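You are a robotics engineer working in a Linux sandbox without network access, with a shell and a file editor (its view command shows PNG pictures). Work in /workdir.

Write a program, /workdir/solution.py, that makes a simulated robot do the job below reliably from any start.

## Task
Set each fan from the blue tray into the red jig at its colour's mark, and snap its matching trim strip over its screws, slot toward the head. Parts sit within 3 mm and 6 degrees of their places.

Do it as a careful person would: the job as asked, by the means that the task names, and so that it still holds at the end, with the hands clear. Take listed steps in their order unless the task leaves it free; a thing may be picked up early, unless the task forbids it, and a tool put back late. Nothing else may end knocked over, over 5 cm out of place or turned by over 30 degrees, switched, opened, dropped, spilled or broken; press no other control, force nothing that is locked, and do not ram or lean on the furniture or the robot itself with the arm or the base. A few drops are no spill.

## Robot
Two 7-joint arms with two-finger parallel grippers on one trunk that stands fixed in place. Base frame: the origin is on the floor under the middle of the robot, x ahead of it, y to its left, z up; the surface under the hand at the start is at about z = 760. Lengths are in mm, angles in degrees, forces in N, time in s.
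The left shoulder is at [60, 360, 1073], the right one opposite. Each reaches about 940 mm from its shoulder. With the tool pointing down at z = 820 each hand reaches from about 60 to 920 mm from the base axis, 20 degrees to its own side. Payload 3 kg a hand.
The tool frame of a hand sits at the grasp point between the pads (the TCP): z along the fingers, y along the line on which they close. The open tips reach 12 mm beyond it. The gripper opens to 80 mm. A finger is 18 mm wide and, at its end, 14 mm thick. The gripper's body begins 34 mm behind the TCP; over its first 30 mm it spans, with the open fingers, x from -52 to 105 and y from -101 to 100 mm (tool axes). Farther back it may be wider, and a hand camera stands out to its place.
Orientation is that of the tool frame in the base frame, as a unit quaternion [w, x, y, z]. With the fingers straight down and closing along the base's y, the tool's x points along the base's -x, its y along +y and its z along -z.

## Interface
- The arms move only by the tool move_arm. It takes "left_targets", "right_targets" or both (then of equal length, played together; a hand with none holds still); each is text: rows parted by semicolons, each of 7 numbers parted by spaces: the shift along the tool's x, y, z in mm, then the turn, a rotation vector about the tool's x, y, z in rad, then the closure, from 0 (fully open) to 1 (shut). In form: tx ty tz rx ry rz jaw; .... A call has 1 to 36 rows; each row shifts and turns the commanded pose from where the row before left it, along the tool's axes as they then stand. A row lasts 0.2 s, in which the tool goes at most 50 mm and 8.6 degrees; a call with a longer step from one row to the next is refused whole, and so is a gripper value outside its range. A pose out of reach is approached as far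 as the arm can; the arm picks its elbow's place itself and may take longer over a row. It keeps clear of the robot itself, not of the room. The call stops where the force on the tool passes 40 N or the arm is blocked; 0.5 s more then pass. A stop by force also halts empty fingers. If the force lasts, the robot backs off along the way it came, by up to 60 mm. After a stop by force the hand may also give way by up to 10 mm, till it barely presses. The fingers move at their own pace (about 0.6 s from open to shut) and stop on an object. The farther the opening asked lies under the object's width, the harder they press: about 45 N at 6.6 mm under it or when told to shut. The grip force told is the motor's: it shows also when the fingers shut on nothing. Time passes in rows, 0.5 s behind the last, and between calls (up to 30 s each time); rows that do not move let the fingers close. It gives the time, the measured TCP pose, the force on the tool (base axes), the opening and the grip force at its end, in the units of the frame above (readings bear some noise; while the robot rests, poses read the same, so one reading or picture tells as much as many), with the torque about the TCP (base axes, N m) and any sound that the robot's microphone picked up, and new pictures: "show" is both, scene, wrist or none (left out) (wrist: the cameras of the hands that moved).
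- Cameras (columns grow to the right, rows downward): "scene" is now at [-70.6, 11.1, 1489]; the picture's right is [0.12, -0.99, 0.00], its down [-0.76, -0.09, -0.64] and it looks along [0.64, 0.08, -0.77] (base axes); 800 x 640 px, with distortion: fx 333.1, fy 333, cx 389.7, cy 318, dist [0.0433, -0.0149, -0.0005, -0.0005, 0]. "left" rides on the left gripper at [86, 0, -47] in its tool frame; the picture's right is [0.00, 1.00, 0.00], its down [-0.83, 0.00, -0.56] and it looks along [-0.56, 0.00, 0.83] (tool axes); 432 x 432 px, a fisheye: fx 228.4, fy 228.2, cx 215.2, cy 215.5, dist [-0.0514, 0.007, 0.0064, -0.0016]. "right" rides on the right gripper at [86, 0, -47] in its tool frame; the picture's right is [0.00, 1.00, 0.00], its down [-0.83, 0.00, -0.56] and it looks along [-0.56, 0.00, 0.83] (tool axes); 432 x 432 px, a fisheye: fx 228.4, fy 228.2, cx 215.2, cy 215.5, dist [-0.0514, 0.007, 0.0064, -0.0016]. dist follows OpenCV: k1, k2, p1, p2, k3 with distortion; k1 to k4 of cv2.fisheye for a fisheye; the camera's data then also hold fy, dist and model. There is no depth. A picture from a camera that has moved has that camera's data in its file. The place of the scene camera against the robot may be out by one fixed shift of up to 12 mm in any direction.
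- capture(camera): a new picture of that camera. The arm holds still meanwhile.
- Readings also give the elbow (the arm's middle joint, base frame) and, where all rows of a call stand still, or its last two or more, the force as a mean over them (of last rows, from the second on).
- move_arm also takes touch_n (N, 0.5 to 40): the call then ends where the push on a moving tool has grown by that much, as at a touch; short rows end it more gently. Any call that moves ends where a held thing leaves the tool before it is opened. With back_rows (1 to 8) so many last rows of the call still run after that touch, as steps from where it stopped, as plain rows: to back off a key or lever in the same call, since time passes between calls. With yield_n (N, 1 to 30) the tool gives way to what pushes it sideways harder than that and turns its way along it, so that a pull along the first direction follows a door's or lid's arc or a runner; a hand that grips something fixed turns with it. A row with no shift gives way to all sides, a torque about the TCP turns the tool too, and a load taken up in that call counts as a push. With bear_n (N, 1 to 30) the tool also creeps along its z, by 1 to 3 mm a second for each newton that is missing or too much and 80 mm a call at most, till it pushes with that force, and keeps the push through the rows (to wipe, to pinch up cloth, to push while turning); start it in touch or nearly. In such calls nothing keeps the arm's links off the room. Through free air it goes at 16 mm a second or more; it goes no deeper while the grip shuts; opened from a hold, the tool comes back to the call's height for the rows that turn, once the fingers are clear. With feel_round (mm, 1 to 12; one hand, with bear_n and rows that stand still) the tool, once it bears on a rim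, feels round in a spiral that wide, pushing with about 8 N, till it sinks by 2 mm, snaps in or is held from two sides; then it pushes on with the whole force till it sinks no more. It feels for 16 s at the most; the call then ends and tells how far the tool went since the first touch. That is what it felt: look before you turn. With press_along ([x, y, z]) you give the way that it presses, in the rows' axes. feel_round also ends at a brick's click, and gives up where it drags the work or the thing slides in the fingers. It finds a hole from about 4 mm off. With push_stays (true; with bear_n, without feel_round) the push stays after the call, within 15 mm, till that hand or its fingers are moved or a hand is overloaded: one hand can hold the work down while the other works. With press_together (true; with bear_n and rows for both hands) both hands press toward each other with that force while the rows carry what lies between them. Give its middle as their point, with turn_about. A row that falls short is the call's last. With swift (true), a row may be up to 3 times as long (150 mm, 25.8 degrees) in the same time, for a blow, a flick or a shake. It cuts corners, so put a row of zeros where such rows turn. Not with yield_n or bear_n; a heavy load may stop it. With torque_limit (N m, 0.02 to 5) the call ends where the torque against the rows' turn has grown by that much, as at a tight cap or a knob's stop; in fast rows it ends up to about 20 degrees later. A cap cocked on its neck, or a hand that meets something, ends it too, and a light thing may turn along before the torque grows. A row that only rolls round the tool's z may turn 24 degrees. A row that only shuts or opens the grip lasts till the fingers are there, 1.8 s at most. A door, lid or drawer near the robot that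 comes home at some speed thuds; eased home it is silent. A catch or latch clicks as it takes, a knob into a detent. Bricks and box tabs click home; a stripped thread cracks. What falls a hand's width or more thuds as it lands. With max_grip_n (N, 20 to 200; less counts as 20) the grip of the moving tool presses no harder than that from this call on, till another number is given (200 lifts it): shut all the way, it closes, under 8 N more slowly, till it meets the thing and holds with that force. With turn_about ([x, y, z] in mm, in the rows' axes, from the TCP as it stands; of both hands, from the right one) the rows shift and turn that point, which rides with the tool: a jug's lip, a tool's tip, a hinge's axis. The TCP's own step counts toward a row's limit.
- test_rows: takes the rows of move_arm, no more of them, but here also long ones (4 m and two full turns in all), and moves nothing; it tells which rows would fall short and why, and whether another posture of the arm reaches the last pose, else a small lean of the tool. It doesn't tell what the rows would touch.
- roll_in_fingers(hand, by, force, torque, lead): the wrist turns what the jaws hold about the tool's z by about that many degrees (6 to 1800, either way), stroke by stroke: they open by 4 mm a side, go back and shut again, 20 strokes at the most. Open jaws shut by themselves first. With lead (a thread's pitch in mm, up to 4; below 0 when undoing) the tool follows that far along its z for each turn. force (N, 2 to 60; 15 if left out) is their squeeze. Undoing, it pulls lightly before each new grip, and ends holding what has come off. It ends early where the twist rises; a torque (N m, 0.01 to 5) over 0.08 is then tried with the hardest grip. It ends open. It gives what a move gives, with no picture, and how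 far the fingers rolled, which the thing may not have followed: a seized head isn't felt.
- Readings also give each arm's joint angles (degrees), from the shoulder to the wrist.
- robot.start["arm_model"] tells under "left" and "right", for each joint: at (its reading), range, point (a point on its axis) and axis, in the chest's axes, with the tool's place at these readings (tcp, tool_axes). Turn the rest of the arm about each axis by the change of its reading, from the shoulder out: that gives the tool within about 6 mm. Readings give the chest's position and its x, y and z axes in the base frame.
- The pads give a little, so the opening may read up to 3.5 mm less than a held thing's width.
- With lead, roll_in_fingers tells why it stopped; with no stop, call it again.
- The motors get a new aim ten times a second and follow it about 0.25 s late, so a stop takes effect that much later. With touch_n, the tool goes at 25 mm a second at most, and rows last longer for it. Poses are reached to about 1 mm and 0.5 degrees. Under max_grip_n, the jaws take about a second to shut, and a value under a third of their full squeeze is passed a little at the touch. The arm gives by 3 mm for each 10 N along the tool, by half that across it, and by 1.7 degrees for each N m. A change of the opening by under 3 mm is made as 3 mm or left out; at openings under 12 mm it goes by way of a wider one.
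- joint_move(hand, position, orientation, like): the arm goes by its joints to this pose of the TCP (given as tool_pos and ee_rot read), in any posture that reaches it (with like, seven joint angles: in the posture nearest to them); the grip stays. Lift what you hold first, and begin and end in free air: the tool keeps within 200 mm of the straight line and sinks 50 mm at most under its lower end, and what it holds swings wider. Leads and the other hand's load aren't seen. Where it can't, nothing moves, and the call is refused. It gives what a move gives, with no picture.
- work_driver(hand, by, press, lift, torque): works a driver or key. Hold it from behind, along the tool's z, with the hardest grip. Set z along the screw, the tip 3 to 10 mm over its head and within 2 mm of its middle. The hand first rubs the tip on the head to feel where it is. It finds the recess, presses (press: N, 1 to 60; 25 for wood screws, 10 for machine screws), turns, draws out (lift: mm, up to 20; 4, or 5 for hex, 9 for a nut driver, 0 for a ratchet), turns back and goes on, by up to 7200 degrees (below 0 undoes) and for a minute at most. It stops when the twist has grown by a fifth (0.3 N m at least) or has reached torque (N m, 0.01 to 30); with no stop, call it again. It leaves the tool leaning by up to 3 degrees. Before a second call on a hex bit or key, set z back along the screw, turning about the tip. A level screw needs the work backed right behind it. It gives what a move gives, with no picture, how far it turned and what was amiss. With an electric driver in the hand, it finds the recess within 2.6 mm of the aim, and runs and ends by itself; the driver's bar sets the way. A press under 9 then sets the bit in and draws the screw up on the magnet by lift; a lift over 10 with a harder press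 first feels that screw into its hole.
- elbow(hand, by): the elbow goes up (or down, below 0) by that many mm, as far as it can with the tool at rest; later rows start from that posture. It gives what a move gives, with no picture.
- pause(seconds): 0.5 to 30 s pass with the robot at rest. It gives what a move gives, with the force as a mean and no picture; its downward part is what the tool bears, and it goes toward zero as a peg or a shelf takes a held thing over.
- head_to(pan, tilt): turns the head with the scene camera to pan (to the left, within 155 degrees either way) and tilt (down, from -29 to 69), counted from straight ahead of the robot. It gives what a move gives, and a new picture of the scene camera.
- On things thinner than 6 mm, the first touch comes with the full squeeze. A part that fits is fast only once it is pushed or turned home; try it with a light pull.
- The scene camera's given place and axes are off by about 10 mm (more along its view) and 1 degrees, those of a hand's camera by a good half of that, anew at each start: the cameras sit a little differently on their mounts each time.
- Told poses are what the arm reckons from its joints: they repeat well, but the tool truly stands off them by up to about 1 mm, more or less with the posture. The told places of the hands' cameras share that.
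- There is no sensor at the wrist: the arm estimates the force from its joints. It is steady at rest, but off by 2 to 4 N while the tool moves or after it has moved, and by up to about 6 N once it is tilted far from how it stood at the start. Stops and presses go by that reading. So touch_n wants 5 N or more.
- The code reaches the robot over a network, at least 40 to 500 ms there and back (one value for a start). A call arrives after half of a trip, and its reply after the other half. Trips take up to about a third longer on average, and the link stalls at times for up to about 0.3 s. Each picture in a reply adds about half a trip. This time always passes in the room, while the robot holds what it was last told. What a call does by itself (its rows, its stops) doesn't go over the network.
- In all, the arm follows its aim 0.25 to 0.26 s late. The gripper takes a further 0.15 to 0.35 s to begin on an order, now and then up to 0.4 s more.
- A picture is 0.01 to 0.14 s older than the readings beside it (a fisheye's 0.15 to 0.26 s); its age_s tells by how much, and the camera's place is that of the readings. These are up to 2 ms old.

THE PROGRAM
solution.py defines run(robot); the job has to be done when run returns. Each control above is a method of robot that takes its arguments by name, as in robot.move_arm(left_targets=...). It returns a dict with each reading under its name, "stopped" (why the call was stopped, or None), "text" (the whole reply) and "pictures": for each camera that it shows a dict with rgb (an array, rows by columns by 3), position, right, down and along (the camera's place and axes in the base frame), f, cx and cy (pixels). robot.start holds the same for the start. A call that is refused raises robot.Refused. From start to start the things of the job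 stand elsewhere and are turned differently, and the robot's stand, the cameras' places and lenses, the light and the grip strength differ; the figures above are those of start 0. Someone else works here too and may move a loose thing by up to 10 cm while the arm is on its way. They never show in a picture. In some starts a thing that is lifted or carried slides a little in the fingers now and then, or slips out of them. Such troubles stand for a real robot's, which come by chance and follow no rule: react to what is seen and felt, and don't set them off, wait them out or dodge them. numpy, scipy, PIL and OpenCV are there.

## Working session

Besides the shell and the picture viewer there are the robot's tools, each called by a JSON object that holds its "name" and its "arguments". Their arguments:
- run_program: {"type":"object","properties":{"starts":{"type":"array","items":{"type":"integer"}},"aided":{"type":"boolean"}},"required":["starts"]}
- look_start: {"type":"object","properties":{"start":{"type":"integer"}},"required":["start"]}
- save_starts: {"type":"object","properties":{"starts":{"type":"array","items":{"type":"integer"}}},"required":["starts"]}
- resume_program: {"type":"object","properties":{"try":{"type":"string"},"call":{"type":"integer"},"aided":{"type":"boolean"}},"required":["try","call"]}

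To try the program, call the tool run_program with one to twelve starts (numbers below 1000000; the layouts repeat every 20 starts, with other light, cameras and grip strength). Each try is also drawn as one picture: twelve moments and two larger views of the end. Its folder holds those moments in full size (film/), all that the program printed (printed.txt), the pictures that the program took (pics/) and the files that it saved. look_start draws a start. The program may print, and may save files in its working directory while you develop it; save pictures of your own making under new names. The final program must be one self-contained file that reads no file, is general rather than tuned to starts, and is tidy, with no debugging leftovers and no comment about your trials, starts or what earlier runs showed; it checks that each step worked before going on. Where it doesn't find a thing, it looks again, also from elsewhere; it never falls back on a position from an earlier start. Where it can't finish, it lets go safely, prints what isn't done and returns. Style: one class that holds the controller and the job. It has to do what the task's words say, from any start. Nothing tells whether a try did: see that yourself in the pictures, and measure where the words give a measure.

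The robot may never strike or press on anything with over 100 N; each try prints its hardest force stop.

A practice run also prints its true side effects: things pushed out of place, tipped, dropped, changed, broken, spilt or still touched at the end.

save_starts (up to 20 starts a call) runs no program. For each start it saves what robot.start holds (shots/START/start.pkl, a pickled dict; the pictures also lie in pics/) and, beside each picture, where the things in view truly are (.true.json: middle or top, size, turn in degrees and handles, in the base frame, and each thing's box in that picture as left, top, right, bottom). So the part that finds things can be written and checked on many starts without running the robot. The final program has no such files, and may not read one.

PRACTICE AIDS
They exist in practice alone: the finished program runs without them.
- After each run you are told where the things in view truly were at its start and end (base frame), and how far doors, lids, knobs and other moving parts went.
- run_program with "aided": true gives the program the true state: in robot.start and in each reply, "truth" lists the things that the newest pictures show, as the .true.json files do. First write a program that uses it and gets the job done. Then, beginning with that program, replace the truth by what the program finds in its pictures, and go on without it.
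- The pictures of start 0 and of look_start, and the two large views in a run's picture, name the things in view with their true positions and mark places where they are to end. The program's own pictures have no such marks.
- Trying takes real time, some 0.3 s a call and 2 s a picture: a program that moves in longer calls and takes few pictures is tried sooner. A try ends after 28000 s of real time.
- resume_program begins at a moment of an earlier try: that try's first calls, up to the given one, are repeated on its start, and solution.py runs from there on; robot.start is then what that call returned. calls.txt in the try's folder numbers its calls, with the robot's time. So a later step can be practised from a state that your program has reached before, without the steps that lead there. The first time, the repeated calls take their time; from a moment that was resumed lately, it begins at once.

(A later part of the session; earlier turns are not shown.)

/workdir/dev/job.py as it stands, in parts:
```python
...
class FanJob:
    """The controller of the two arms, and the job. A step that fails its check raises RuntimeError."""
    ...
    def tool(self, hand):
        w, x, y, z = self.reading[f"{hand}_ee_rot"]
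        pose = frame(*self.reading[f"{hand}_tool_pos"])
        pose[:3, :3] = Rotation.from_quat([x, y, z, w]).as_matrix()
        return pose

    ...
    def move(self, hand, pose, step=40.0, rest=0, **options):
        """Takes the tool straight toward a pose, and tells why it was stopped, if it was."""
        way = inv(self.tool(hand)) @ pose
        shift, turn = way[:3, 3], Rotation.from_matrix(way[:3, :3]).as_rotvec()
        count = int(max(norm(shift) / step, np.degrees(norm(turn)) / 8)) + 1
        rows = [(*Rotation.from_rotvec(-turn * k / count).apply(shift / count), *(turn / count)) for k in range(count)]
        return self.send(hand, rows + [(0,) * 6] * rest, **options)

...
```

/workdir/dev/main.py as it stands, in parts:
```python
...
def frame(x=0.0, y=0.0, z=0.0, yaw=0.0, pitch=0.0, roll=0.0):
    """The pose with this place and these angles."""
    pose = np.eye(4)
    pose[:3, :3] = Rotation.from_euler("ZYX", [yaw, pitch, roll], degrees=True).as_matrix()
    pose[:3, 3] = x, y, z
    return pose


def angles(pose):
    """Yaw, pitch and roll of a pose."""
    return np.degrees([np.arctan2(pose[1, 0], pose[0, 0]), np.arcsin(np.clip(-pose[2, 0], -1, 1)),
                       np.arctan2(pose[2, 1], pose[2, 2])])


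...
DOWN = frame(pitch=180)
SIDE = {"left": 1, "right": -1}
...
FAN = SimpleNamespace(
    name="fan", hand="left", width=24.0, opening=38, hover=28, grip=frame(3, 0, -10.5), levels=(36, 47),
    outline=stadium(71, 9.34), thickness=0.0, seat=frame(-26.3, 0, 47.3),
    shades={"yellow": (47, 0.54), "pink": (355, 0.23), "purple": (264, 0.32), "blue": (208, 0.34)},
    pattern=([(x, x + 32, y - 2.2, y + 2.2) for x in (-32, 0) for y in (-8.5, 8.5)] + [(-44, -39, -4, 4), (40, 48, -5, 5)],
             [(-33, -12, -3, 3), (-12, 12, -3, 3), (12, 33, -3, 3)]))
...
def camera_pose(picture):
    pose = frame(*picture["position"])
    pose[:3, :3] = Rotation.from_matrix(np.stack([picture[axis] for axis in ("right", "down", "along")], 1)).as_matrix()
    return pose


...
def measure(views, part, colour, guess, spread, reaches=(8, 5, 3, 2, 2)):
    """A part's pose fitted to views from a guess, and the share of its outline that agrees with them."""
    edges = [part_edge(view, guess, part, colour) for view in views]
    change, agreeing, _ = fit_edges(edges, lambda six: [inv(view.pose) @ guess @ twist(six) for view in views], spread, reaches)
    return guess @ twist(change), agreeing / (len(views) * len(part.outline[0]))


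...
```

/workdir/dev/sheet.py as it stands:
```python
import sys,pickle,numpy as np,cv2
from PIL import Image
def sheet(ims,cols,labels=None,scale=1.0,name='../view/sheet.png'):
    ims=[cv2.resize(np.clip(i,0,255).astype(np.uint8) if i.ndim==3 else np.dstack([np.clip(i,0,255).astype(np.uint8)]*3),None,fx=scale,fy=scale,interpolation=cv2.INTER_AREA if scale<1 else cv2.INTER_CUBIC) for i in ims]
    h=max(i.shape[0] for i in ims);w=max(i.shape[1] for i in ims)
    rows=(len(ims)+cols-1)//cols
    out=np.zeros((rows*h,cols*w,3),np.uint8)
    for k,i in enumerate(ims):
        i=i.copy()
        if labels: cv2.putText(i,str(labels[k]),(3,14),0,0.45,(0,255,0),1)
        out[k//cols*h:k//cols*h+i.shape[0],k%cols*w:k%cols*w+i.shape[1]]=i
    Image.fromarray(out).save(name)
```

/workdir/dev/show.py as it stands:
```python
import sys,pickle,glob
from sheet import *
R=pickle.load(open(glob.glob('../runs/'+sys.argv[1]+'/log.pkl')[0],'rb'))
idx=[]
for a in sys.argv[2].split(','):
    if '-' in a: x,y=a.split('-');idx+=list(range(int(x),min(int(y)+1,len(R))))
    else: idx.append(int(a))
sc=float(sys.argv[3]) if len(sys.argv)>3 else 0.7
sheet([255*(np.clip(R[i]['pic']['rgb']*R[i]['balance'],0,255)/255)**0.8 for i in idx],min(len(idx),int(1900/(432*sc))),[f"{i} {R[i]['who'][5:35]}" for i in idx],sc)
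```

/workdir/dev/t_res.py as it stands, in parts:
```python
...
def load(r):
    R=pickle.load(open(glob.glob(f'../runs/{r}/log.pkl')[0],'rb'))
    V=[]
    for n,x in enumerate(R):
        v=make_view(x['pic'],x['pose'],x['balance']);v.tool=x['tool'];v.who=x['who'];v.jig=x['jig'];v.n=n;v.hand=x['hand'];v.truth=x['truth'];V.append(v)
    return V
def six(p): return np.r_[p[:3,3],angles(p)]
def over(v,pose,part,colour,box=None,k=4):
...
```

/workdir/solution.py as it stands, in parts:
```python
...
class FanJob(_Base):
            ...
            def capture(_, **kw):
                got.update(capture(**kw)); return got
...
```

```bash
cd /workdir/runs/009_start27 && cat printed.txt | head -30; grep -n "left the tool" log.txt; awk '/left the tool/{f=1} f{print; n++} n>70{exit}' log.txt | cut -c1-260; ls
```

```text
The blue trim strip: stopped in row 8 (right hand): the held thing left the tool.
The blue trim strip: something is in the fingers' way.
The blue trim strip: something is in the fingers' way.
The blue trim strip: something is in the fingers' way.
The blue trim strip: something is in the fingers' way.
Not done: the blue fan has no strip snapped on.
292:#215 t=360.1 r bring [-20.5 -88.2 118. ] F=[1.8, 0.7, 1.1] w=0.0 err [   5.2 -125.    -1.2   -0.     0.    -0.3] stopped in row 8 (right hand): the held thing left the tool; the comma 
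#215 t=360.1 r bring [-20.5 -88.2 118. ] F=[1.8, 0.7, 1.1] w=0.0 err [   5.2 -125.    -1.2   -0.     0.    -0.3] stopped in row 8 (right hand): the held thing left the tool; the comma 
#216 t=361.1 r let_go [-20.6 -88.5 129.2] F=[0.8, 0.4, -1.6] w=0.0 err [-0.1 -0.2  0.  -0.  -0.  -0. ]  
#217 t=362.6 r  [ 13.6 -87.4 187.4] F=[1.5, 0.8, -0.2] w=21.9 err [-0.3  0.6  0.  -0.2  0.2 -0.2]  
#218 picture 65 approach<take<bring<fit_strip
  detect approach<take<bring<fit_strip strip blue 65 [ -20.52 -159.74    4.28    0.72   -2.54    0.54]
#219 t=365.1 r  [  15.2 -159.7  118.7] F=[1.2, 0.2, -1.3] w=21.9 err [ 0.9 -0.1 -0.4  0.4 -0.2  0.5]  
#220 t=366.6 r  [  14.5 -159.3   83.2] F=[1.1, 1.5, -0.3] w=21.9 err [ 0.1  0.2 -0.2 -0.2 -0.  -0.2]  
#221 picture 66 approach<take<bring<fit_strip
  detect approach<take<bring<fit_strip strip blue 66 [ -19.42 -160.82   -1.04   -0.16   -1.71    0.44]
#222 t=369.1 r  [ -20.  -161.2   22.1] F=[-0.1, -0.8, 0.6] w=21.9 err [-0.3 -0.3  0.2  0.   0.   0.1]  
#223 picture 67 approach<take<bring<fit_strip
  measure approach<take<bring<fit_strip strip blue [66, 67] pose [ -19.6  -160.72    0.79   -0.22   -0.17    1.28] vs guess [-0.13  0.11  1.84 -0.08  1.54  0.84] 0.71
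#224 t=371.2 r  [  15.6 -161.1   78.3] F=[-0.4, 1.4, 0.1] w=21.9 err [ 0.1  0.   0.3  0.1  0.2 -0.3]  
#225 picture 68 approach<take<bring<fit_strip
  detect approach<take<bring<fit_strip strip blue 68 [ -19.2  -160.84   -1.26    0.04   -1.57    0.37]
#226 t=373.6 r  [ -19.4 -160.5   21.1] F=[1.5, 0.4, -0.2] w=21.9 err [ 0.1  0.5 -0.6 -0.2 -0.   0.2]  
#227 picture 69 approach<take<bring<fit_strip
  measure approach<take<bring<fit_strip strip blue [68, 69] pose [ -19.34 -160.79    0.25    0.01   -0.71    1.18] vs guess [-0.1   0.06  1.51 -0.04  0.85  0.81] 0.69
#228 t=375.6 r  [  15.7 -160.6   78.2] F=[1.4, 1.9, -2.2] w=21.9 err [ 0.   0.4  0.4 -0.1 -0.2 -0.2]  
#229 picture 70 approach<take<bring<fit_strip
  detect approach<take<bring<fit_strip strip blue 70 [ -19.25 -160.67   -1.35   -0.19   -1.49    0.42]
#230 t=378.1 r  [ -19.4 -161.2   21.5] F=[1.5, -0.8, -1.8] w=21.9 err [ 0.1 -0.4 -0.1  0.2 -0.1  0.1]  
#231 picture 71 approach<take<bring<fit_strip
  measure approach<take<bring<fit_strip strip blue [70, 71] pose [ -19.39 -160.58    0.31   -0.25    0.02    1.28] vs guess [-0.09  0.11  1.67 -0.07  1.51  0.85] 0.81
#232 t=380.5 r take<bring [ -18.6 -161.6   14. ] F=[2.6, -1.2, -1.0] w=21.9 err [ 0.8 -1.   4.7  0.2 -0.5  0.3] stopped in row 3 (right hand): the force on the tool changed by as muc 
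#233 t=382.6 r let_go [ -19.5 -160.7  128.7] F=[-0.1, 1.3, -1.1] w=21.9 err [-0.7  1.3 -0.3 -0.   0.1 -0.1]  
#234 t=384.0 r  [  15.4 -161.3   79.9] F=[0.5, 2.6, -2.0] w=21.9 err [-0.1 -0.3  0.5 -0.2 -0.  -0.3]  
#235 picture 72 approach<take<bring<fit_strip
  detect approach<take<bring<fit_strip strip blue 72 [ -19.37 -160.81   -0.38   -0.17   -1.46    0.45]
#236 t=386.6 r  [ -20.1 -160.9   22.3] F=[0.5, -0.2, -0.1] w=21.9 err [-0.5  0.  -0.3  0.  -0.   0.3]  
#237 picture 73 approach<take<bring<fit_strip
  measure approach<take<bring<fit_strip strip blue [72, 73] pose [ -19.51 -160.7     0.92   -0.18   -0.9     1.39] vs guess [-0.11  0.12  1.3  -0.01  0.56  0.94] 0.76
#238 t=388.7 r take<bring [ -18.9 -160.4   16.5] F=[0.4, 1.1, -0.6] w=21.9 err [ 0.8  0.3  6.6  0.  -0.3  0.1] stopped in row 3 (right hand): the force on the tool changed by as muc 
#239 t=390.8 r let_go [ -19.6 -160.6  128.7] F=[1.4, 3.2, -1.2] w=21.9 err [-0.5  0.2 -0.3 -0.  -0.  -0.1]  
#240 t=392.3 r  [  15.3 -161.1   79.7] F=[1.0, -0.4, -0.6] w=21.9 err [-0.1 -0.1 -0.3  0.  -0.1 -0.3]  
#241 picture 74 approach<take<bring<fit_strip
  detect approach<take<bring<fit_strip strip blue 74 [ -19.53 -160.7    -2.24   -0.14   -2.35    0.39]
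#242 t=394.7 r  [ -20.5 -160.5   21.2] F=[2.7, 0.7, -0.6] w=21.9 err [-0.6  0.2  0.5 -0.1  0.2  0.1]  
#243 picture 75 approach<take<bring<fit_strip
  measure approach<take<bring<fit_strip strip blue [74, 75] pose [ -19.84 -160.66    0.74   -0.08   -0.6     1.29] vs guess [-0.19  0.05  3.    0.05  1.75  0.9 ] 0.68
#244 t=396.8 r  [  16.4 -160.8   76.9] F=[1.5, 2.1, -1.9] w=21.9 err [ 1.   0.2  0.1 -0.   0.2  0.3]  
#245 picture 76 approach<take<bring<fit_strip
  detect approach<take<bring<fit_strip strip blue 76 [ -19.35 -160.44    0.29   -0.24    0.15    0.38]
#246 t=399.4 r  [ -19.2 -161.5   23. ] F=[1.9, -0.3, -0.5] w=21.9 err [ 0.1 -1.  -0.3  0.1 -0.4 -0.1]  
#247 picture 77 approach<take<bring<fit_strip
  measure approach<take<bring<fit_strip strip blue [76, 77] pose [ -19.31 -160.36   -0.3    -0.34   -0.59    0.7 ] vs guess [ 0.04  0.07 -0.59 -0.1  -0.75  0.33] 0.85
#248 t=401.6 r take<bring [ -19.  -161.3   14.4] F=[-0.3, -0.2, -0.2] w=21.9 err [ 0.4 -0.9  5.7  0.2  0.3  0.3] stopped in row 3 (right hand): the force on the tool changed by as muc 
#249 t=403.8 r let_go [ -19.8 -160.3  128.9] F=[0.8, 1.4, -1.3] w=21.9 err [-0.6  1.4 -0.1 -0.1  0.  -0.1]  
#250 t=405.3 r  [  16.  -161.    78.7] F=[0.1, -0.7, -0.1] w=21.9 err [ 0.4 -0.2 -0.1  0.2 -0.1 -0.3]  
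#251 picture 78 approach<take<bring<fit_strip
  detect approach<take<bring<fit_strip strip blue 78 [ -19.39 -160.58   -1.37   -0.11   -2.3     0.36]
#252 t=407.6 r  [ -20.8 -160.3   21.7] F=[-0.4, -0.2, 1.1] w=21.9 err [-1.   0.3  0.1 -0.  -0.1  0.1]  
#253 picture 79 approach<take<bring<fit_strip
  measure approach<take<bring<fit_strip strip blue [78, 79] pose [ -19.41 -160.48   -0.94   -0.3    -1.84    1.13] vs guess [ 0.    0.1   0.43 -0.2   0.46  0.76] 0.86
#254 t=409.8 r take<bring [ -19.  -160.8   14.9] F=[0.9, -2.6, -1.1] w=21.6 err [ 0.7 -0.3  6.9  0.2 -0.2  0.1] stopped in row 3 (right hand): the force on the tool changed by as muc 
#255 t=411.9 r let_go [ -19.2 -160.9  129. ] F=[-1.0, 1.3, -2.5] w=21.9 err [ 0.   0.3  0.  -0.  -0.  -0.2]  
#256 t=414.8 r park [-135.5 -399.   251.1] F=[1.1, 0.6, -1.2] w=21.9 err [-1.5  1.4 -0.1 -0.1  0.   0.1]  
calls.txt
film
film.png
log.pkl
log.txt
pics
printed.txt
solution.py
```

View /workdir/start0/pics/000_scene.png

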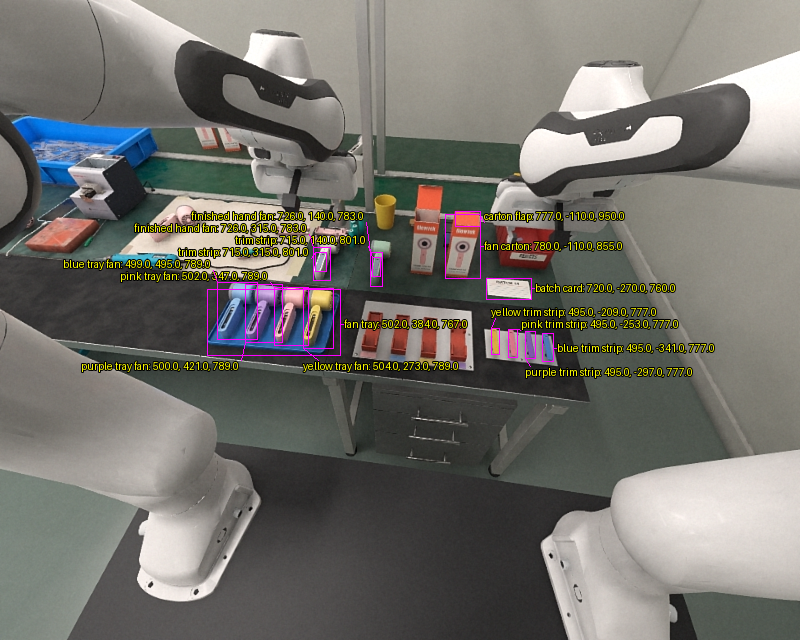

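```bash
cd /workdir/dev && python show.py 009_start27 64-67 1.1
```

```text
(no output)
```

View /workdir/view/sheet.png

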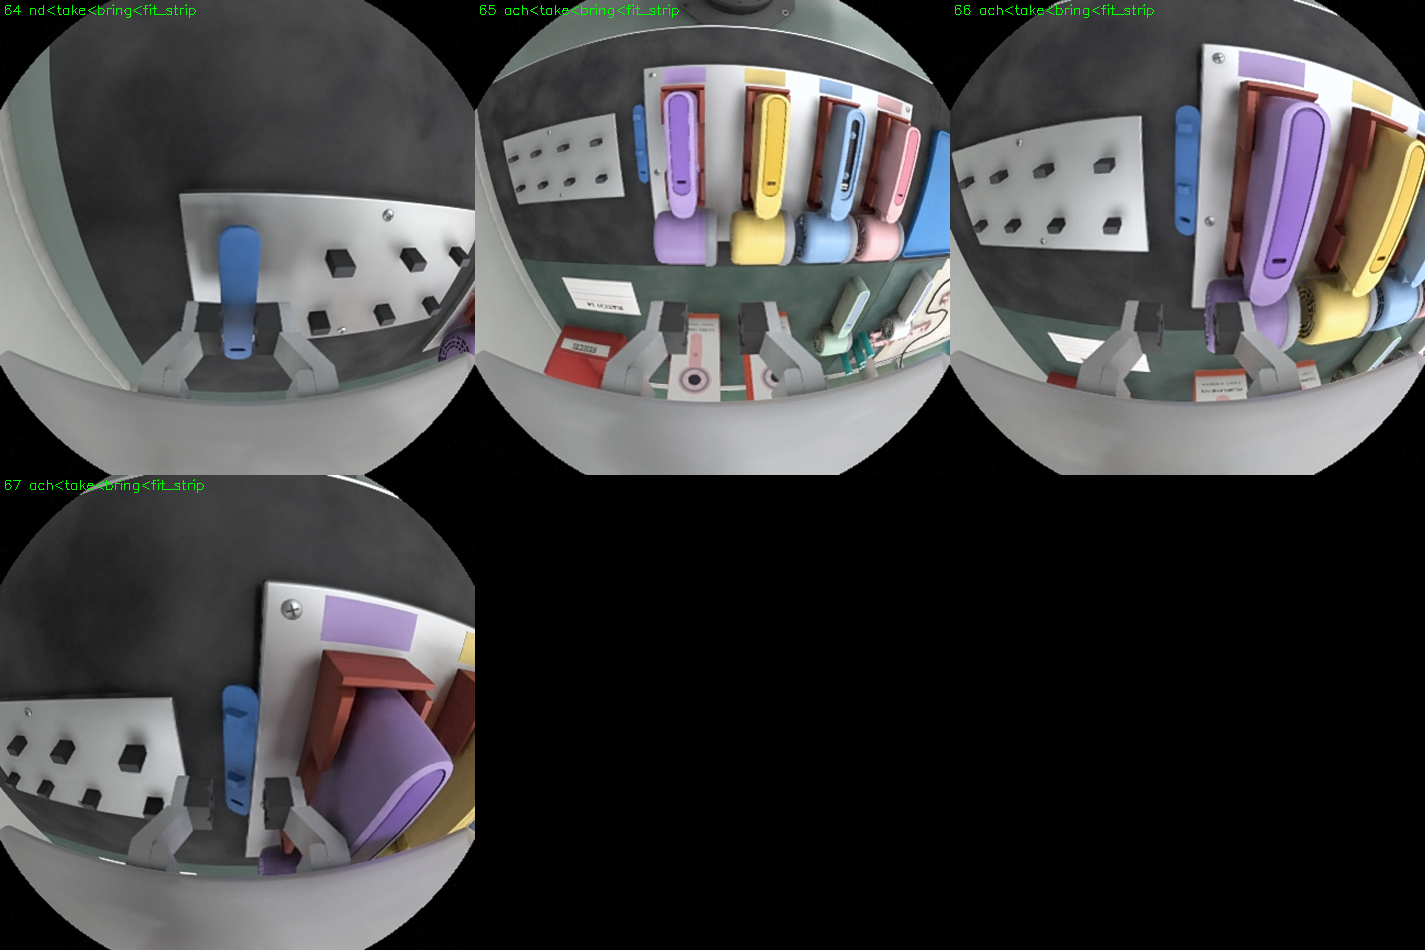

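```bash
cd /workdir/runs && for d in 009_* 007_*; do echo "== $d"; cat $d/printed.txt | cut -c1-130 | head -8; done; grep -h "left the tool" */log.txt | cut -c1-150; echo; awk '/left the tool/{f=1} f{print; n++} n>42{exit}' 009_start25/log.txt | cut -c1-200
```

```text
== 009_start2
== 009_start21
The yellow trim strip: the fan does not lie home in its nest.
== 009_start23
== 009_start24
The blue trim strip: it has not dropped into its seat.
The blue trim strip: its place could not be measured.
The blue trim strip: something is in the fingers' way.
The blue trim strip: something is in the fingers' way.
The blue trim strip: something is in the fingers' way.
Not done: the blue fan has no strip snapped on.
== 009_start25
The pink fan: stopped in row 7 (left hand): the held thing left the tool.
The pink fan: something is in the fingers' way.
The pink fan: something is in the fingers' way.
== 009_start26
The yellow trim strip: it has not dropped into its seat.
The yellow trim strip: stopped in row 3 (right hand): the force on the tool passed its limit at 40 N (the readings are from after 
The yellow trim strip: its place could not be measured.
The yellow trim strip: something is in the fingers' way.
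The yellow trim strip: something is in the fingers' way.
The pink trim strip: something is in the fingers' way.
The pink trim strip: something is in the fingers' way.
The pink trim strip: something is in the fingers' way.
== 009_start27
The blue trim strip: stopped in row 8 (right hand): the held thing left the tool.
The blue trim strip: something is in the fingers' way.
The blue trim strip: something is in the fingers' way.
The blue trim strip: something is in the fingers' way.
The blue trim strip: something is in the fingers' way.
Not done: the blue fan has no strip snapped on.
== 009_start28
== 007_start0
{'blue', 'pink', 'yellow', 'purple'}
== 007_start2
{'pink', 'blue', 'purple'}
#38 t=64.1 l move<move<lift<set_fan [-49.5 246.5 117.5] F=[0.3, -4.3, -1.5] w=0.0 err [-0.3  0.2 -0.3 -0.   0.  -0.1] stopped in row 4 (left hand): th
#152 t=233.2 r move<move<lift<lay_strip [  -8.3 -209.5   90.6] F=[0.7, 1.0, -1.9] w=0.0 err [ -0.3  -0.7 -20.9   0.   -0.   -0. ] stopped in row 4 (ri
#60 t=96.3 l bring [-25.6 141.3 119.9] F=[-1.1, -0.6, 0.0] w=0.0 err [-2.1 27.7  0.1  0.2 -1.   0.2] stopped in row 7 (left hand): the held thing left
#215 t=360.1 r bring [-20.5 -88.2 118. ] F=[1.8, 0.7, 1.1] w=0.0 err [   5.2 -125.    -1.2   -0.     0.    -0.3] stopped in row 8 (right hand): the he

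#60 t=96.3 l bring [-25.6 141.3 119.9] F=[-1.1, -0.6, 0.0] w=0.0 err [-2.1 27.7  0.1  0.2 -1.   0.2] stopped in row 7 (left hand): the held thing left the tool; the comman 
#61 t=97.2 l let_go [-25.9 141.5 129.9] F=[-0.7, -1.5, 0.5] w=0.0 err [-0.3  0.2  0.  -0.  -0.  -0.1]  
#62 t=98.5 l  [  9.8 141.7 190.2] F=[-2.0, -0.4, 0.2] w=38.1 err [ 0.4  0.1  0.4  0.3 -0.   0.1]  
#63 picture 20 approach<take<bring<set_fan
  detect approach<take<bring<set_fan fan pink 20 [-81.75 170.88  36.99   6.98   0.21   0.07]
#64 t=100.4 l  [-44.3 174.9 119.5] F=[0.3, -1.1, -1.3] w=38.1 err [-0.3 -0.5 -0.3 -0.3  0.   0.1]  
#65 t=101.5 l  [-43.9 175.9  96.9] F=[-2.0, -1.9, 0.1] w=38.1 err [ 0.1  0.5  0.5  0.2 -0.1  0. ]  
#66 picture 21 approach<take<bring<set_fan
  detect approach<take<bring<set_fan fan pink 21 [-82.98 171.03  34.38   6.34  -8.84   0.07]
#67 t=103.3 l  [-78.7 170.7  51.9] F=[-1.4, 0.4, 0.0] w=38.1 err [-0.3 -0.8 -0.5 -0.4  0.2 -0.1]  
#68 picture 22 approach<take<bring<set_fan
  measure approach<take<bring<set_fan fan pink [21, 22] pose [-83.26 171.05  35.63   6.3   -9.     0.64] vs guess [-0.08  0.06  1.28 -0.04 -0.17  0.56] 0.87
#69 t=105.4 l take<bring [-78.  172.2  35.8] F=[-2.7, 1.0, -1.0] w=38.1 err [ 0.7  0.6 10.1  0.2  0.1 -0.1] stopped in row 6 (left hand): the force on the tool changed by as much 
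#70 t=107.1 l let_go [-78.7 171.  130.2] F=[-1.6, -0.3, -0.4] w=38.1 err [-0.7 -1.   0.4 -0.1  0.   0. ]  
#71 t=108.3 l  [-45.5 175.1  95.6] F=[-1.2, 0.6, 0.2] w=38.1 err [-0.  -0.   0.5  0.1  0.   0.1]  
#72 picture 23 approach<take<bring<set_fan
  detect approach<take<bring<set_fan fan pink 23 [-82.11 171.96  28.78   3.64  -3.45   0.01]
#73 t=110.1 l  [-78.  172.5  46.7] F=[-0.8, -1.5, -1.5] w=38.1 err [ 0.5  0.3  0.3 -0.  -0.2 -0.3]  
#74 picture 24 approach<take<bring<set_fan
  measure approach<take<bring<set_fan fan pink [23, 24] pose [-82.18 171.88  29.65   3.6   -8.05  -0.22] vs guess [-0.02 -0.07  0.87 -0.04 -4.6  -0.23] 0.84
#75 t=112.0 l take<bring [-78.6 172.2  31.8] F=[-2.1, 0.7, 0.5] w=38.1 err [-0.9  0.  12.2  0.1  1.9  0. ] stopped in row 5 (left hand): the force on the tool changed by as much 
#76 t=113.7 l let_go [-78.6 172.6 130.5] F=[-1.4, -0.7, -0.5] w=38.1 err [ 0.   0.6  0.7 -0.1 -0.2  0. ]  
#77 t=115.0 l  [-44.7 174.   89.2] F=[-0.5, -1.6, 0.3] w=38.1 err [-0.5 -0.2  0.1 -0.1 -0.2  0. ]  
#78 picture 25 approach<take<bring<set_fan
  detect approach<take<bring<set_fan fan pink 25 [-83.1  171.82  35.88   2.04  -6.86   0.38]
#79 t=116.7 l  [-78.8 171.1  53.9] F=[-1.1, -0.2, 0.5] w=38.1 err [ 0.1 -0.8  0.1  0.1  0.2  0.2]  
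#80 picture 26 approach<take<bring<set_fan
  measure approach<take<bring<set_fan fan pink [25, 26] pose [-83.13 171.86  35.98   2.    -6.04   1.54] vs guess [-0.02  0.05  0.11 -0.04  0.82  1.16] 0.88
#81 t=118.9 l take<bring [-78.  172.3  26.2] F=[-0.5, -0.4, -0.8] w=38.1 err [ 1.   0.3  0.4  0.1 -0.1 -0.1]  
#82 t=120.9 l fingers<take<bring<set_fan [-78.2 172.3  25.9] F=[-1.4, 0.1, -0.4] w=23.8   
#83 picture 27 in_hand<take<bring<set_fan
  measure in_hand<take<bring<set_fan fan pink [27] pose [-81.41 172.2   33.78   2.06  -4.64   1.45] vs guess [ 1.49  0.21 -2.38  0.02  1.4  -0.09] 0.97
  measure in_hand<take<bring<set_fan fan pink [27] pose [-83.98 172.39  37.27   2.38  -8.43   1.31] vs guess [-0.69  0.59  1.35  0.44 -2.38 -0.2 ] 1.0
#84 t=122.9 l lift [-79.5 172.1 119.5] F=[0.5, -1.1, -1.6] w=23.8 err [-1.3  0.  -0.3  0.  -0.  -0. ]  
#85 t=124.3 l bring [-22.2 113.6 120.2] F=[-1.1, 0.0, -1.5] w=23.8 err [ 0.2  0.4  0.5 -0.2 -0.1 -0.1]  
#86 t=125.6 l bring [-22.5 113.3  64.5] F=[-1.2, -0.2, -2.2] w=23.8 err [-0.1 -0.  -0.3  0.4 -0.2  0. ]  
#87 picture 28 in_hand<bring<set_fan
  measure in_hand<bring<set_fan fan pink [28] pose [-27.1  113.92  76.35   0.34  -2.58  -0.34] vs guess [ 0.    0.02 -0.01 -0.05 -0.01 -0.17] 1.0
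  measure in_hand<bring<set_fan fan pink [28] pose [-27.1  113.92  76.35   0.33  -2.58  -0.34] vs guess [-0.    0.02 -0.   -0.05 -0.   -0.17] 1.0
#88 t=129.1 l set_fan [-22.3 113.6  36.9] F=[-1.3, 0.9, 7.3] w=23.8 err [ 0.1  0.3  3.1 -0.1  0.5  0.1]  
#89 t=131.6 l fingers<set_fan [-21.8 113.6  36.9] F=[-1.5, -0.5, 0.8] w=37.8   
#90 t=132.9 l lift [-22.6 113.9  78.4] F=[-1.5, -0.2, 0.2] w=37.8 err [-0.8  0.3 -3.5  0.  -0.5 -0.5]  
#91 t=134.1 l  [  8.6 113.5 112.3] F=[-0.1, -0.2, -0.5] w=37.8 err [-0.1 -0.5  0.  -0.3  0.4  0.4]  
```

```bash
cd /workdir/runs && grep -h "measure fan_in_nest" 009_*/log.txt | sed 's/pose.*vs guess//' | cut -c22-150 | grep -v set_fan; grep -h "measure fan_in_nest" 009_*/log.txt | sed 's/pose.*vs guess//' | cut -c22-150 | grep set_fan | awk '{print $NF}' | sort | tr '\n' ' '; echo; tail -n 1 009_start28/log.txt; grep -c picture 009_start28/log.txt 009_start23/log.txt
```

```text
<fit_strip fan yellow [36, 37]  [ 0.26  0.17 -0.37 -0.07 -0.2  -0.02] 0.86
<fit_strip fan pink [45, 46]  [ 1.19  0.24 -0.25  0.02 -0.17  0.  ] 0.88
<fit_strip fan purple [53, 54]  [ 0.53 -0.03 -0.21  0.34 -0.11 -0.01] 0.88
<fit_strip fan blue [61, 62]  [ 0.25 -0.01 -0.04  0.14 -0.09 -0.01] 0.88
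<fit_strip fan yellow [35, 36]  [ 0.8   0.5   0.4  -0.57  0.67 -0.02] 0.49
<fit_strip fan yellow [37, 38]  [ 0.85  0.53  0.11  0.13 -0.08  0.02] 0.9
<fit_strip fan pink [46, 47]  [ 0.08  0.76 -0.07 -0.02 -0.15  0.  ] 0.91
<fit_strip fan purple [54, 55]  [ 0.21  0.48 -0.11  0.01 -0.03 -0.02] 0.9
<fit_strip fan blue [62, 63]  [ 0.16  0.71 -0.04 -0.04 -0.24 -0.02] 0.9
<fit_strip fan yellow [35, 36]  [ 0.56  0.35 -0.48 -0.06 -0.16 -0.02] 0.9
<fit_strip fan pink [44, 45]  [ 1.72 -0.11 -0.53 -0.02 -0.29 -0.01] 0.88
<fit_strip fan purple [52, 53]  [-0.05  0.33 -0.33 -0.25 -0.31 -0.03] 0.87
<fit_strip fan blue [60, 61]  [ 0.78  0.01 -0.06  0.06 -0.26 -0.02] 0.89
<fit_strip fan yellow [35, 36]  [-0.17  0.76 -0.25 -0.04 -0.1  -0.02] 0.9
<fit_strip fan pink [44, 45]  [ 0.27  0.06  1.05  0.08  0.36 -0.01] 0.88
<fit_strip fan purple [52, 53]  [ 0.15  0.21 -0.17 -0.13 -0.81 -0.03] 0.85
<fit_strip fan blue [60, 61]  [ 0.25  0.12 -0.1   0.33 -0.41 -0.01] 0.88
<fit_strip fan yellow [43, 44]  [ 0.39  0.52 -0.48 -0.05 -0.4   0.01] 0.88
<fit_strip fan pink [52, 53]  [ 0.96 -0.21  0.45 -0.29 -0.24 -0.02] 0.88
<fit_strip fan purple [60, 61]  [ 0.19 -0.55  0.29 -0.07 -0.07  0.01] 0.88
<fit_strip fan blue [68, 69]  [ 0.83 -0.14 -0.06  0.   -0.37 -0.  ] 0.88
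<fit_strip fan yellow [35, 36]  [ 0.24  0.14  0.33  0.35 -0.65 -0.  ] 0.85
<fit_strip fan pink [64, 65]  [ 0.91  0.56  0.45 -0.11 -0.99 -0.  ] 1.0
<fit_strip fan purple [78, 79]  [-0.19  0.1   0.19 -0.06  0.36  0.  ] 0.28
<fit_strip fan purple [80, 81]  [-0.08 -0.24  1.42  0.23  0.82 -0.  ] 0.57
<fit_strip fan purple [82, 83]  [-3.03  1.74 -6.16 -0.92 -2.53  0.04] 0.7
<fit_strip fan purple [84, 85]  [-3.32  2.2  -7.26 -1.21 -3.48  0.06] 0.84
<fit_strip fan purple [86, 87]  [-0.49 -0.12  1.43  0.07  0.17 -0.  ] 0.97
<fit_strip fan blue [90, 91]  [ 0. -0.  0. -0. -0. -0.] 0.0
<fit_strip fan blue [92, 93]  [ 0. -0.  0. -0. -0. -0.] 0.0
<fit_strip fan blue [94, 95]  [ 0. -0.  0. -0. -0. -0.] 0.0
<fit_strip fan blue [96, 97]  [ 0. -0.  0. -0. -0. -0.] 0.0
<fit_strip fan blue [98, 99]  [ 0. -0.  0. -0. -0. -0.] 0.0
<fit_strip fan yellow [35, 36]  [ 0.1   0.48  0.19 -0.51 -0.76 -0.  ] 0.6
<fit_strip fan pink [44, 45]  [ 0.92  0.52  0.46 -0.35 -0.1   0.  ] 0.85
<fit_strip fan purple [52, 53]  [-0.54 -0.02  0.16 -0.05  0.04 -0.02] 0.85
<fit_strip fan blue [60, 61]  [ 0.55 -0.41  0.31 -0.25 -0.41 -0.01] 0.84
<fit_strip fan yellow [35, 36]  [-1.01 -0.61  0.54 -0.24 -0.31 -0.02] 0.85
<fit_strip fan pink [44, 45]  [-0.52  0.04  0.86  0.08  0.14 -0.03] 0.87
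<fit_strip fan purple [52, 53]  [-0.12 -0.39 -0.8  -0.89 -0.39  0.01] 0.62
<fit_strip fan blue [60, 61]  [-0.2   0.14  0.45  0.05 -0.22  0.01] 0.84
0.98 1.0 1.0 1.0 1.0 1.0 1.0 1.0 1.0 1.0 1.0 1.0 1.0 1.0 1.0 1.0 1.0 1.0 1.0 1.0 1.0 1.0 1.0 1.0 1.0 1.0 1.0 1.0 1.0 1.0 1.0 1.0 
#229 t=439.0 r park [-133.7 -400.1  252.1] F=[-0.7, -0.4, 1.0] w=0.0 err [-0.3  0.2 -0.1  0.1 -0.2 -0.1]  
009_start28/log.txt:68
009_start23/log.txt:68
```

```bash
cd /workdir/dev && cat > t_a.py <<'E'
from t_res import *
ims=[]
for r,idx,c,y in (('009_start21',(35,36,37,38),'yellow',-38),('009_start27',(35,36),'yellow',-38),('009_start28',(52,53),'purple',-114)):
    V=load(r)
    for i in idx:
        ims.append(over(V[i],V[i].jig@frame(y=y)@FAN.seat,FAN,c,k=3))
    a,b=V[idx[0]],V[idx[1]];home=a.jig@frame(y=y)@FAN.seat
    for vs in ([a],[b],[a,b]):
        p,s=measure(vs,FAN,c,home,(2,2,2,.3,2,1));print(r,[v.n for v in vs],six(inv(home)@p),s,a.pic_age if hasattr(a,'pic_age') else '')
sheet(ims,4)
E
python t_a.py; sed -n '/picture 35/,/picture 38/p' ../runs/009_start21/log.txt | cut -c1-170;  grep -B3 "picture 35" ../runs/009_start21/log.txt | cut -c1-170
```

```text
009_start21 [35] [ 1.27  0.11 -0.95  0.08 -0.78 -0.  ] 1.0 
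009_start21 [36] [ 1.14  0.99  2.31  0.07 -3.78 -0.  ] 0.7638888888888888 
009_start21 [35, 36] [ 0.8   0.5   0.4  -0.57  0.67 -0.02] 0.4930555555555556 
009_start27 [35] [ 0.14  0.16  0.29  0.15 -0.37 -0.01] 1.0 
009_start27 [36] [ 0.23  0.86  0.04  0.03 -0.74 -0.  ] 0.7083333333333334 
009_start27 [35, 36] [ 0.1   0.48  0.19 -0.51 -0.76 -0.  ] 0.6041666666666666 
009_start28 [52] [-0.61 -0.67 -0.13 -0.31 -0.77  0.  ] 1.0 
009_start28 [53] [-0.2  -0.04 -1.93 -0.33  1.86 -0.01] 0.8055555555555556 
009_start28 [52, 53] [-0.12 -0.39 -0.8  -0.89 -0.39  0.01] 0.625 
#113 picture 35 views_of<fan_in_nest<fit_strip
#114 t=172.3 r  [-26.2 -37.8  80.1] F=[0.7, -0.8, 0.5] w=0.0 err [ 0.1  0.2  0.8 -0.1 -0.2 -0. ]  ['stops so far: 1, the hardest at 40 N']
#115 picture 36 views_of<fan_in_nest<fit_strip
  measure fan_in_nest<fit_strip fan yellow [35, 36] pose [-25.5  -37.5   47.7   -0.57   0.67  -0.02] vs guess [ 0.8   0.5   0.4  -0.57  0.67 -0.02] 0.49
#116 t=173.7 r let_go [-25.9 -38.  128.8] F=[1.2, -0.6, -2.0] w=0.0 err [ 0.3 -0.1 -0.6 -0.  -0.  -0. ]  ['stops so far: 1, the hardest at 40 N']
#117 t=175.0 r  [  8.9 -38.5 112. ] F=[0.4, -1.0, -0.3] w=0.0 err [ 0.2 -0.5 -0.3  0.1  0.3 -0. ]  ['stops so far: 1, the hardest at 40 N']
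#118 picture 37 views_of<fan_in_nest<fit_strip
#119 t=176.4 r  [-26.3 -37.7  80. ] F=[1.0, 0.1, 1.1] w=0.0 err [ 0.   0.3  0.7  0.1  0.2 -0. ]  ['stops so far: 1, the hardest at 40 N']
#120 picture 38 views_of<fan_in_nest<fit_strip
#110 t=164.0 l park [-25.8  37.5 118.6] F=[0.1, -1.6, 0.8] w=37.9 err [-0.1  0.2 -1.   0.   0.   0. ]  ['stops so far: 1, the hardest at 40 N']
#111 t=167.4 l park [-181.3  400.9  252.1] F=[0.6, -1.2, -0.7] w=37.9 err [ 0.8  1.  -1.1 -0.   0.1 -0.1]  ['stops so far: 1, the hardest at 40 N']
#112 t=170.8 r  [  8.1 -38.3 111.7] F=[-1.8, -1.5, -0.5] w=0.0 err [-0.6 -0.3 -0.6 -0.1 -0.2 -0.2]  ['stops so far: 1, the hardest at 40 N']
#113 picture 35 views_of<fan_in_nest<fit_strip
```

View /workdir/view/sheet.png

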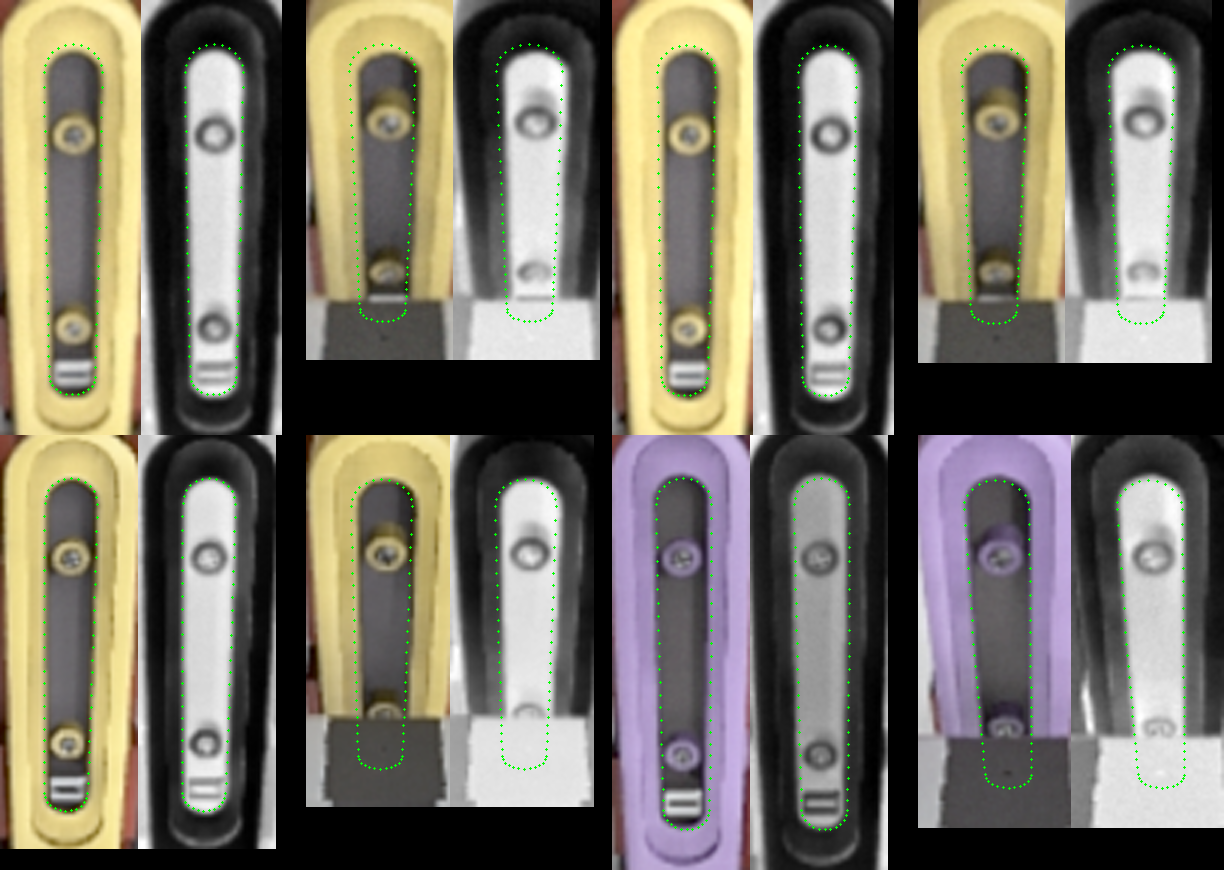

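```bash
cd /workdir/dev && cat > t_b.py <<'E'
from t_res import *
for r in ('009_start21','009_start27','009_start28','009_start2','009_start23'):
    R=pickle.load(open(glob.glob(f'../runs/{r}/log.pkl')[0],'rb'))
    for h in SIDE:
        M=np.array([inv(x['tool'])@camera_pose(x['pic']) for x in R if x['hand']==h])
        m=np.median(M[:,:3,3],0)
        d=M[:,:3,3]-m
        rot=np.degrees(Rotation.from_matrix(M[:,:3,:3]@M[0,:3,:3].T).as_rotvec());rot-=np.median(rot,0)
        print(r,h,'std',d.std(0),'max',np.abs(d).max(0),'rot',rot.std(0),np.abs(rot).max(0))
    print([k for k in R[0]['pic'] if k!='rgb'],R[0]['pic'].get('age_s'))
    if r=='009_start21':
        for i in (35,36,37,38): print(i,six(inv(R[i]['jig'])@R[i]['tool']@DOWN),six(inv(R[i]['tool'])@camera_pose(R[i]['pic'])),R[i]['pic'].get('age_s'))
E
python t_b.py; sed -n 110,122p ../runs/009_start21/calls.txt | cut -c1-150
```

```text
009_start21 left std [0.16 0.23 0.14] max [0.37 0.57 0.24] rot [0.05 0.05 0.03] [0.12 0.1  0.06]
009_start21 right std [0.26 0.22 0.19] max [0.98 0.84 0.41] rot [0.04 0.04 0.04] [0.11 0.09 0.13]
['position', 'right', 'down', 'along', 'f', 'cx', 'cy', 'fy', 'dist', 'model', 'age_s'] 0.208
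35 [  8.12 -38.29 111.66  -0.06  -0.16  -0.16] [ 85.41   0.58 -46.97  89.99   0.07 -34.18] 0.214
36 [-26.16 -37.85  80.13  -0.06  -0.16  -0.05] [ 85.51   0.68 -46.27  89.99  -0.07 -34.19] 0.217
37 [  8.92 -38.49 111.96   0.06   0.3   -0.04] [ 85.68   1.05 -46.29  90.01  -0.05 -34.27] 0.219
38 [-26.26 -37.75  80.03   0.06   0.18  -0.04] [ 85.38   1.15 -46.26  90.06  -0.04 -34.23] 0.222
009_start27 left std [0.19 0.2  0.22] max [0.56 0.58 0.58] rot [0.05 0.06 0.04] [0.1  0.16 0.09]
009_start27 right std [0.2  0.27 0.21] max [0.61 0.89 0.5 ] rot [0.06 0.05 0.04] [0.17 0.12 0.11]
['position', 'right', 'down', 'along', 'f', 'cx', 'cy', 'fy', 'dist', 'model', 'age_s'] 0.224
009_start28 left std [0.2  0.24 0.29] max [0.44 0.63 0.97] rot [0.04 0.05 0.05] [0.11 0.13 0.13]
009_start28 right std [0.27 0.25 0.23] max [1.23 0.76 0.76] rot [0.05 0.06 0.06] [0.15 0.14 0.18]
['position', 'right', 'down', 'along', 'f', 'cx', 'cy', 'fy', 'dist', 'model', 'age_s'] 0.247
009_start2 left std [0.19 0.18 0.25] max [0.51 0.44 0.81] rot [0.05 0.06 0.06] [0.1  0.11 0.18]
009_start2 right std [0.22 0.18 0.25] max [0.82 0.46 0.56] rot [0.04 0.05 0.05] [0.11 0.11 0.13]
['position', 'right', 'down', 'along', 'f', 'cx', 'cy', 'fy', 'dist', 'model', 'age_s'] 0.181
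009_start23 left std [0.17 0.16 0.17] max [0.41 0.32 0.43] rot [0.04 0.04 0.05] [0.09 0.12 0.1 ]
009_start23 right std [0.27 0.24 0.21] max [1.22 1.06 0.77] rot [0.05 0.05 0.06] [0.09 0.14 0.11]
['position', 'right', 'down', 'along', 'f', 'cx', 'cy', 'fy', 'dist', 'model', 'age_s'] 0.195
110 164.0 s move_arm
111 167.4 s move_arm
112 170.8 s move_arm
113 171.0 s capture
114 172.3 s move_arm
115 172.4 s capture
116 173.7 s move_arm
117 175.0 s move_arm
118 175.1 s capture
119 176.4 s move_arm
120 176.6 s capture
121 177.9 s move_arm
122 180.5 s move_arm
```

```bash
cd /workdir/dev && cp ../solution.py /tmp/sol_keep.py && cat main.py job.py > ../solution.py && cat >> ../solution.py <<'E'

def run(robot):
    np.set_printoptions(precision=2,suppress=True,linewidth=200)
    j=FanJob(robot)
    out=open('log.txt','w')
    for k,(p,step) in enumerate([((500,-150,950),35),((535,-150,900),35),((500,-150,867),35),((500,-150,900),35),((535,-150,900),10),((500,-150,867),10),((500,-20,900),35),((500,-150,880),35)]):
        goal=frame(*p)@DOWN
        j.move('right',goal,step,rest=0)
        t0=j.reading['time_s'];print('move',p,step,(j.tool('right')-goal)[:3,3],file=out)
        for n in range(7):
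            c=robot.capture(camera='right')
            if k==0 and n==0: print(list(c),c['text'][:600],file=out)
            t=camera_pose(c['pictures']['right'])@inv(j.mount['right'])
            print('  ',round(c.get('time_s',0)-t0,2),(t-goal)[:3,3],angles(t@inv(goal)),file=out)
E
```

```text
(no output)
```

{"name": "run_program", "arguments": {"starts": [21], "aided": true}}

```text
start 21: the program ran to its end; ended at 22 s after 64 calls; force stops 0; side effects: none; picture: runs/010_start21/film.png
truly, at the start (base frame, mm): pink tray fan middle [628.0, 279.0, 789.0], turned 2.0 degrees; blue tray fan middle [622.0, 427.0, 789.0], turned 2.0 degrees; yellow tray fan middle [631.0, 205.0, 789.0], turned 2.0 degrees; purple tray fan middle [625.0, 353.0, 789.0], turned 2.0 degrees; pink trim strip middle [595.0, -303.0, 777.0], turned 0.0 degrees; blue trim strip middle [595.0, -391.0, 777.0], turned 0.0 degrees; yellow trim strip middle [595.0, -259.0, 777.0], turned 0.0 degrees; purple trim strip middle [595.0, -347.0, 777.0], turned 0.0 degrees; fan tray middle [628.0, 316.0, 767.0], turned -88.0 degrees; batch card middle [820.0, -320.0, 760.0], turned -90.0 degrees; carton flap middle [877.0, -160.0, 950.0], turned to -0.0 degrees (shut 0.0, open 150.0); fan carton middle [880.0, -160.0, 855.0], turned -90.0 degrees; trim strip middle [815.0, 265.0, 801.0], turned 0.0 degrees; trim strip middle [815.0, 90.0, 801.0], turned 0.0 degrees; finished hand fan middle [826.0, 265.0, 783.0], turned 0.0 degrees
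truly, at the end (base frame, mm): pink tray fan middle [628.0, 279.0, 789.0], turned 2.0 degrees; blue tray fan middle [622.0, 427.0, 789.0], turned 2.0 degrees; yellow tray fan middle [631.0, 205.0, 789.0], turned 2.0 degrees; purple tray fan middle [625.0, 353.0, 789.0], turned 2.0 degrees; pink trim strip middle [595.0, -303.0, 777.0], turned 0.0 degrees; blue trim strip middle [595.0, -391.0, 777.0], turned 0.0 degrees; yellow trim strip middle [595.0, -259.0, 777.0], turned 0.0 degrees; purple trim strip middle [595.0, -347.0, 777.0], turned 0.0 degrees; fan tray middle [628.0, 316.0, 767.0], turned -88.0 degrees; fan carton middle [880.0, -160.0, 855.0], turned -90.0 degrees; batch card middle [820.0, -320.0, 760.0], turned -90.0 degrees; carton flap middle [877.0, -160.0, 950.0], turned to -0.0 degrees (shut 0.0, open 150.0); fan carton middle [880.0, -50.0, 855.0], turned -90.0 degrees; trim strip middle [815.0, 90.0, 801.0], turned 0.0 degrees; finished hand fan middle [826.0, 90.0, 783.0], turned 0.0 degrees; trim strip middle [815.0, 265.0, 801.0], turned 0.0 degrees
truly, parts that move: carton flap turns from 0 (shut) to 150 (open) degrees: -0 at the start, -0 to -0 on the way, -0 at the end; carton flap turns from 0 (shut) to 150 (open) degrees: -0 at the start, -0 to -0 on the way, -0 at the end; carton flap turns from 0 (shut) to 150 (open) degrees: 125 at the start, 125 to 125 on the way, 125 at the end; top pedestal drawer slides from 0 (shut) to 455 (open) mm: 0 at the start, 0 to 0 on the way, 0 at the end
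```

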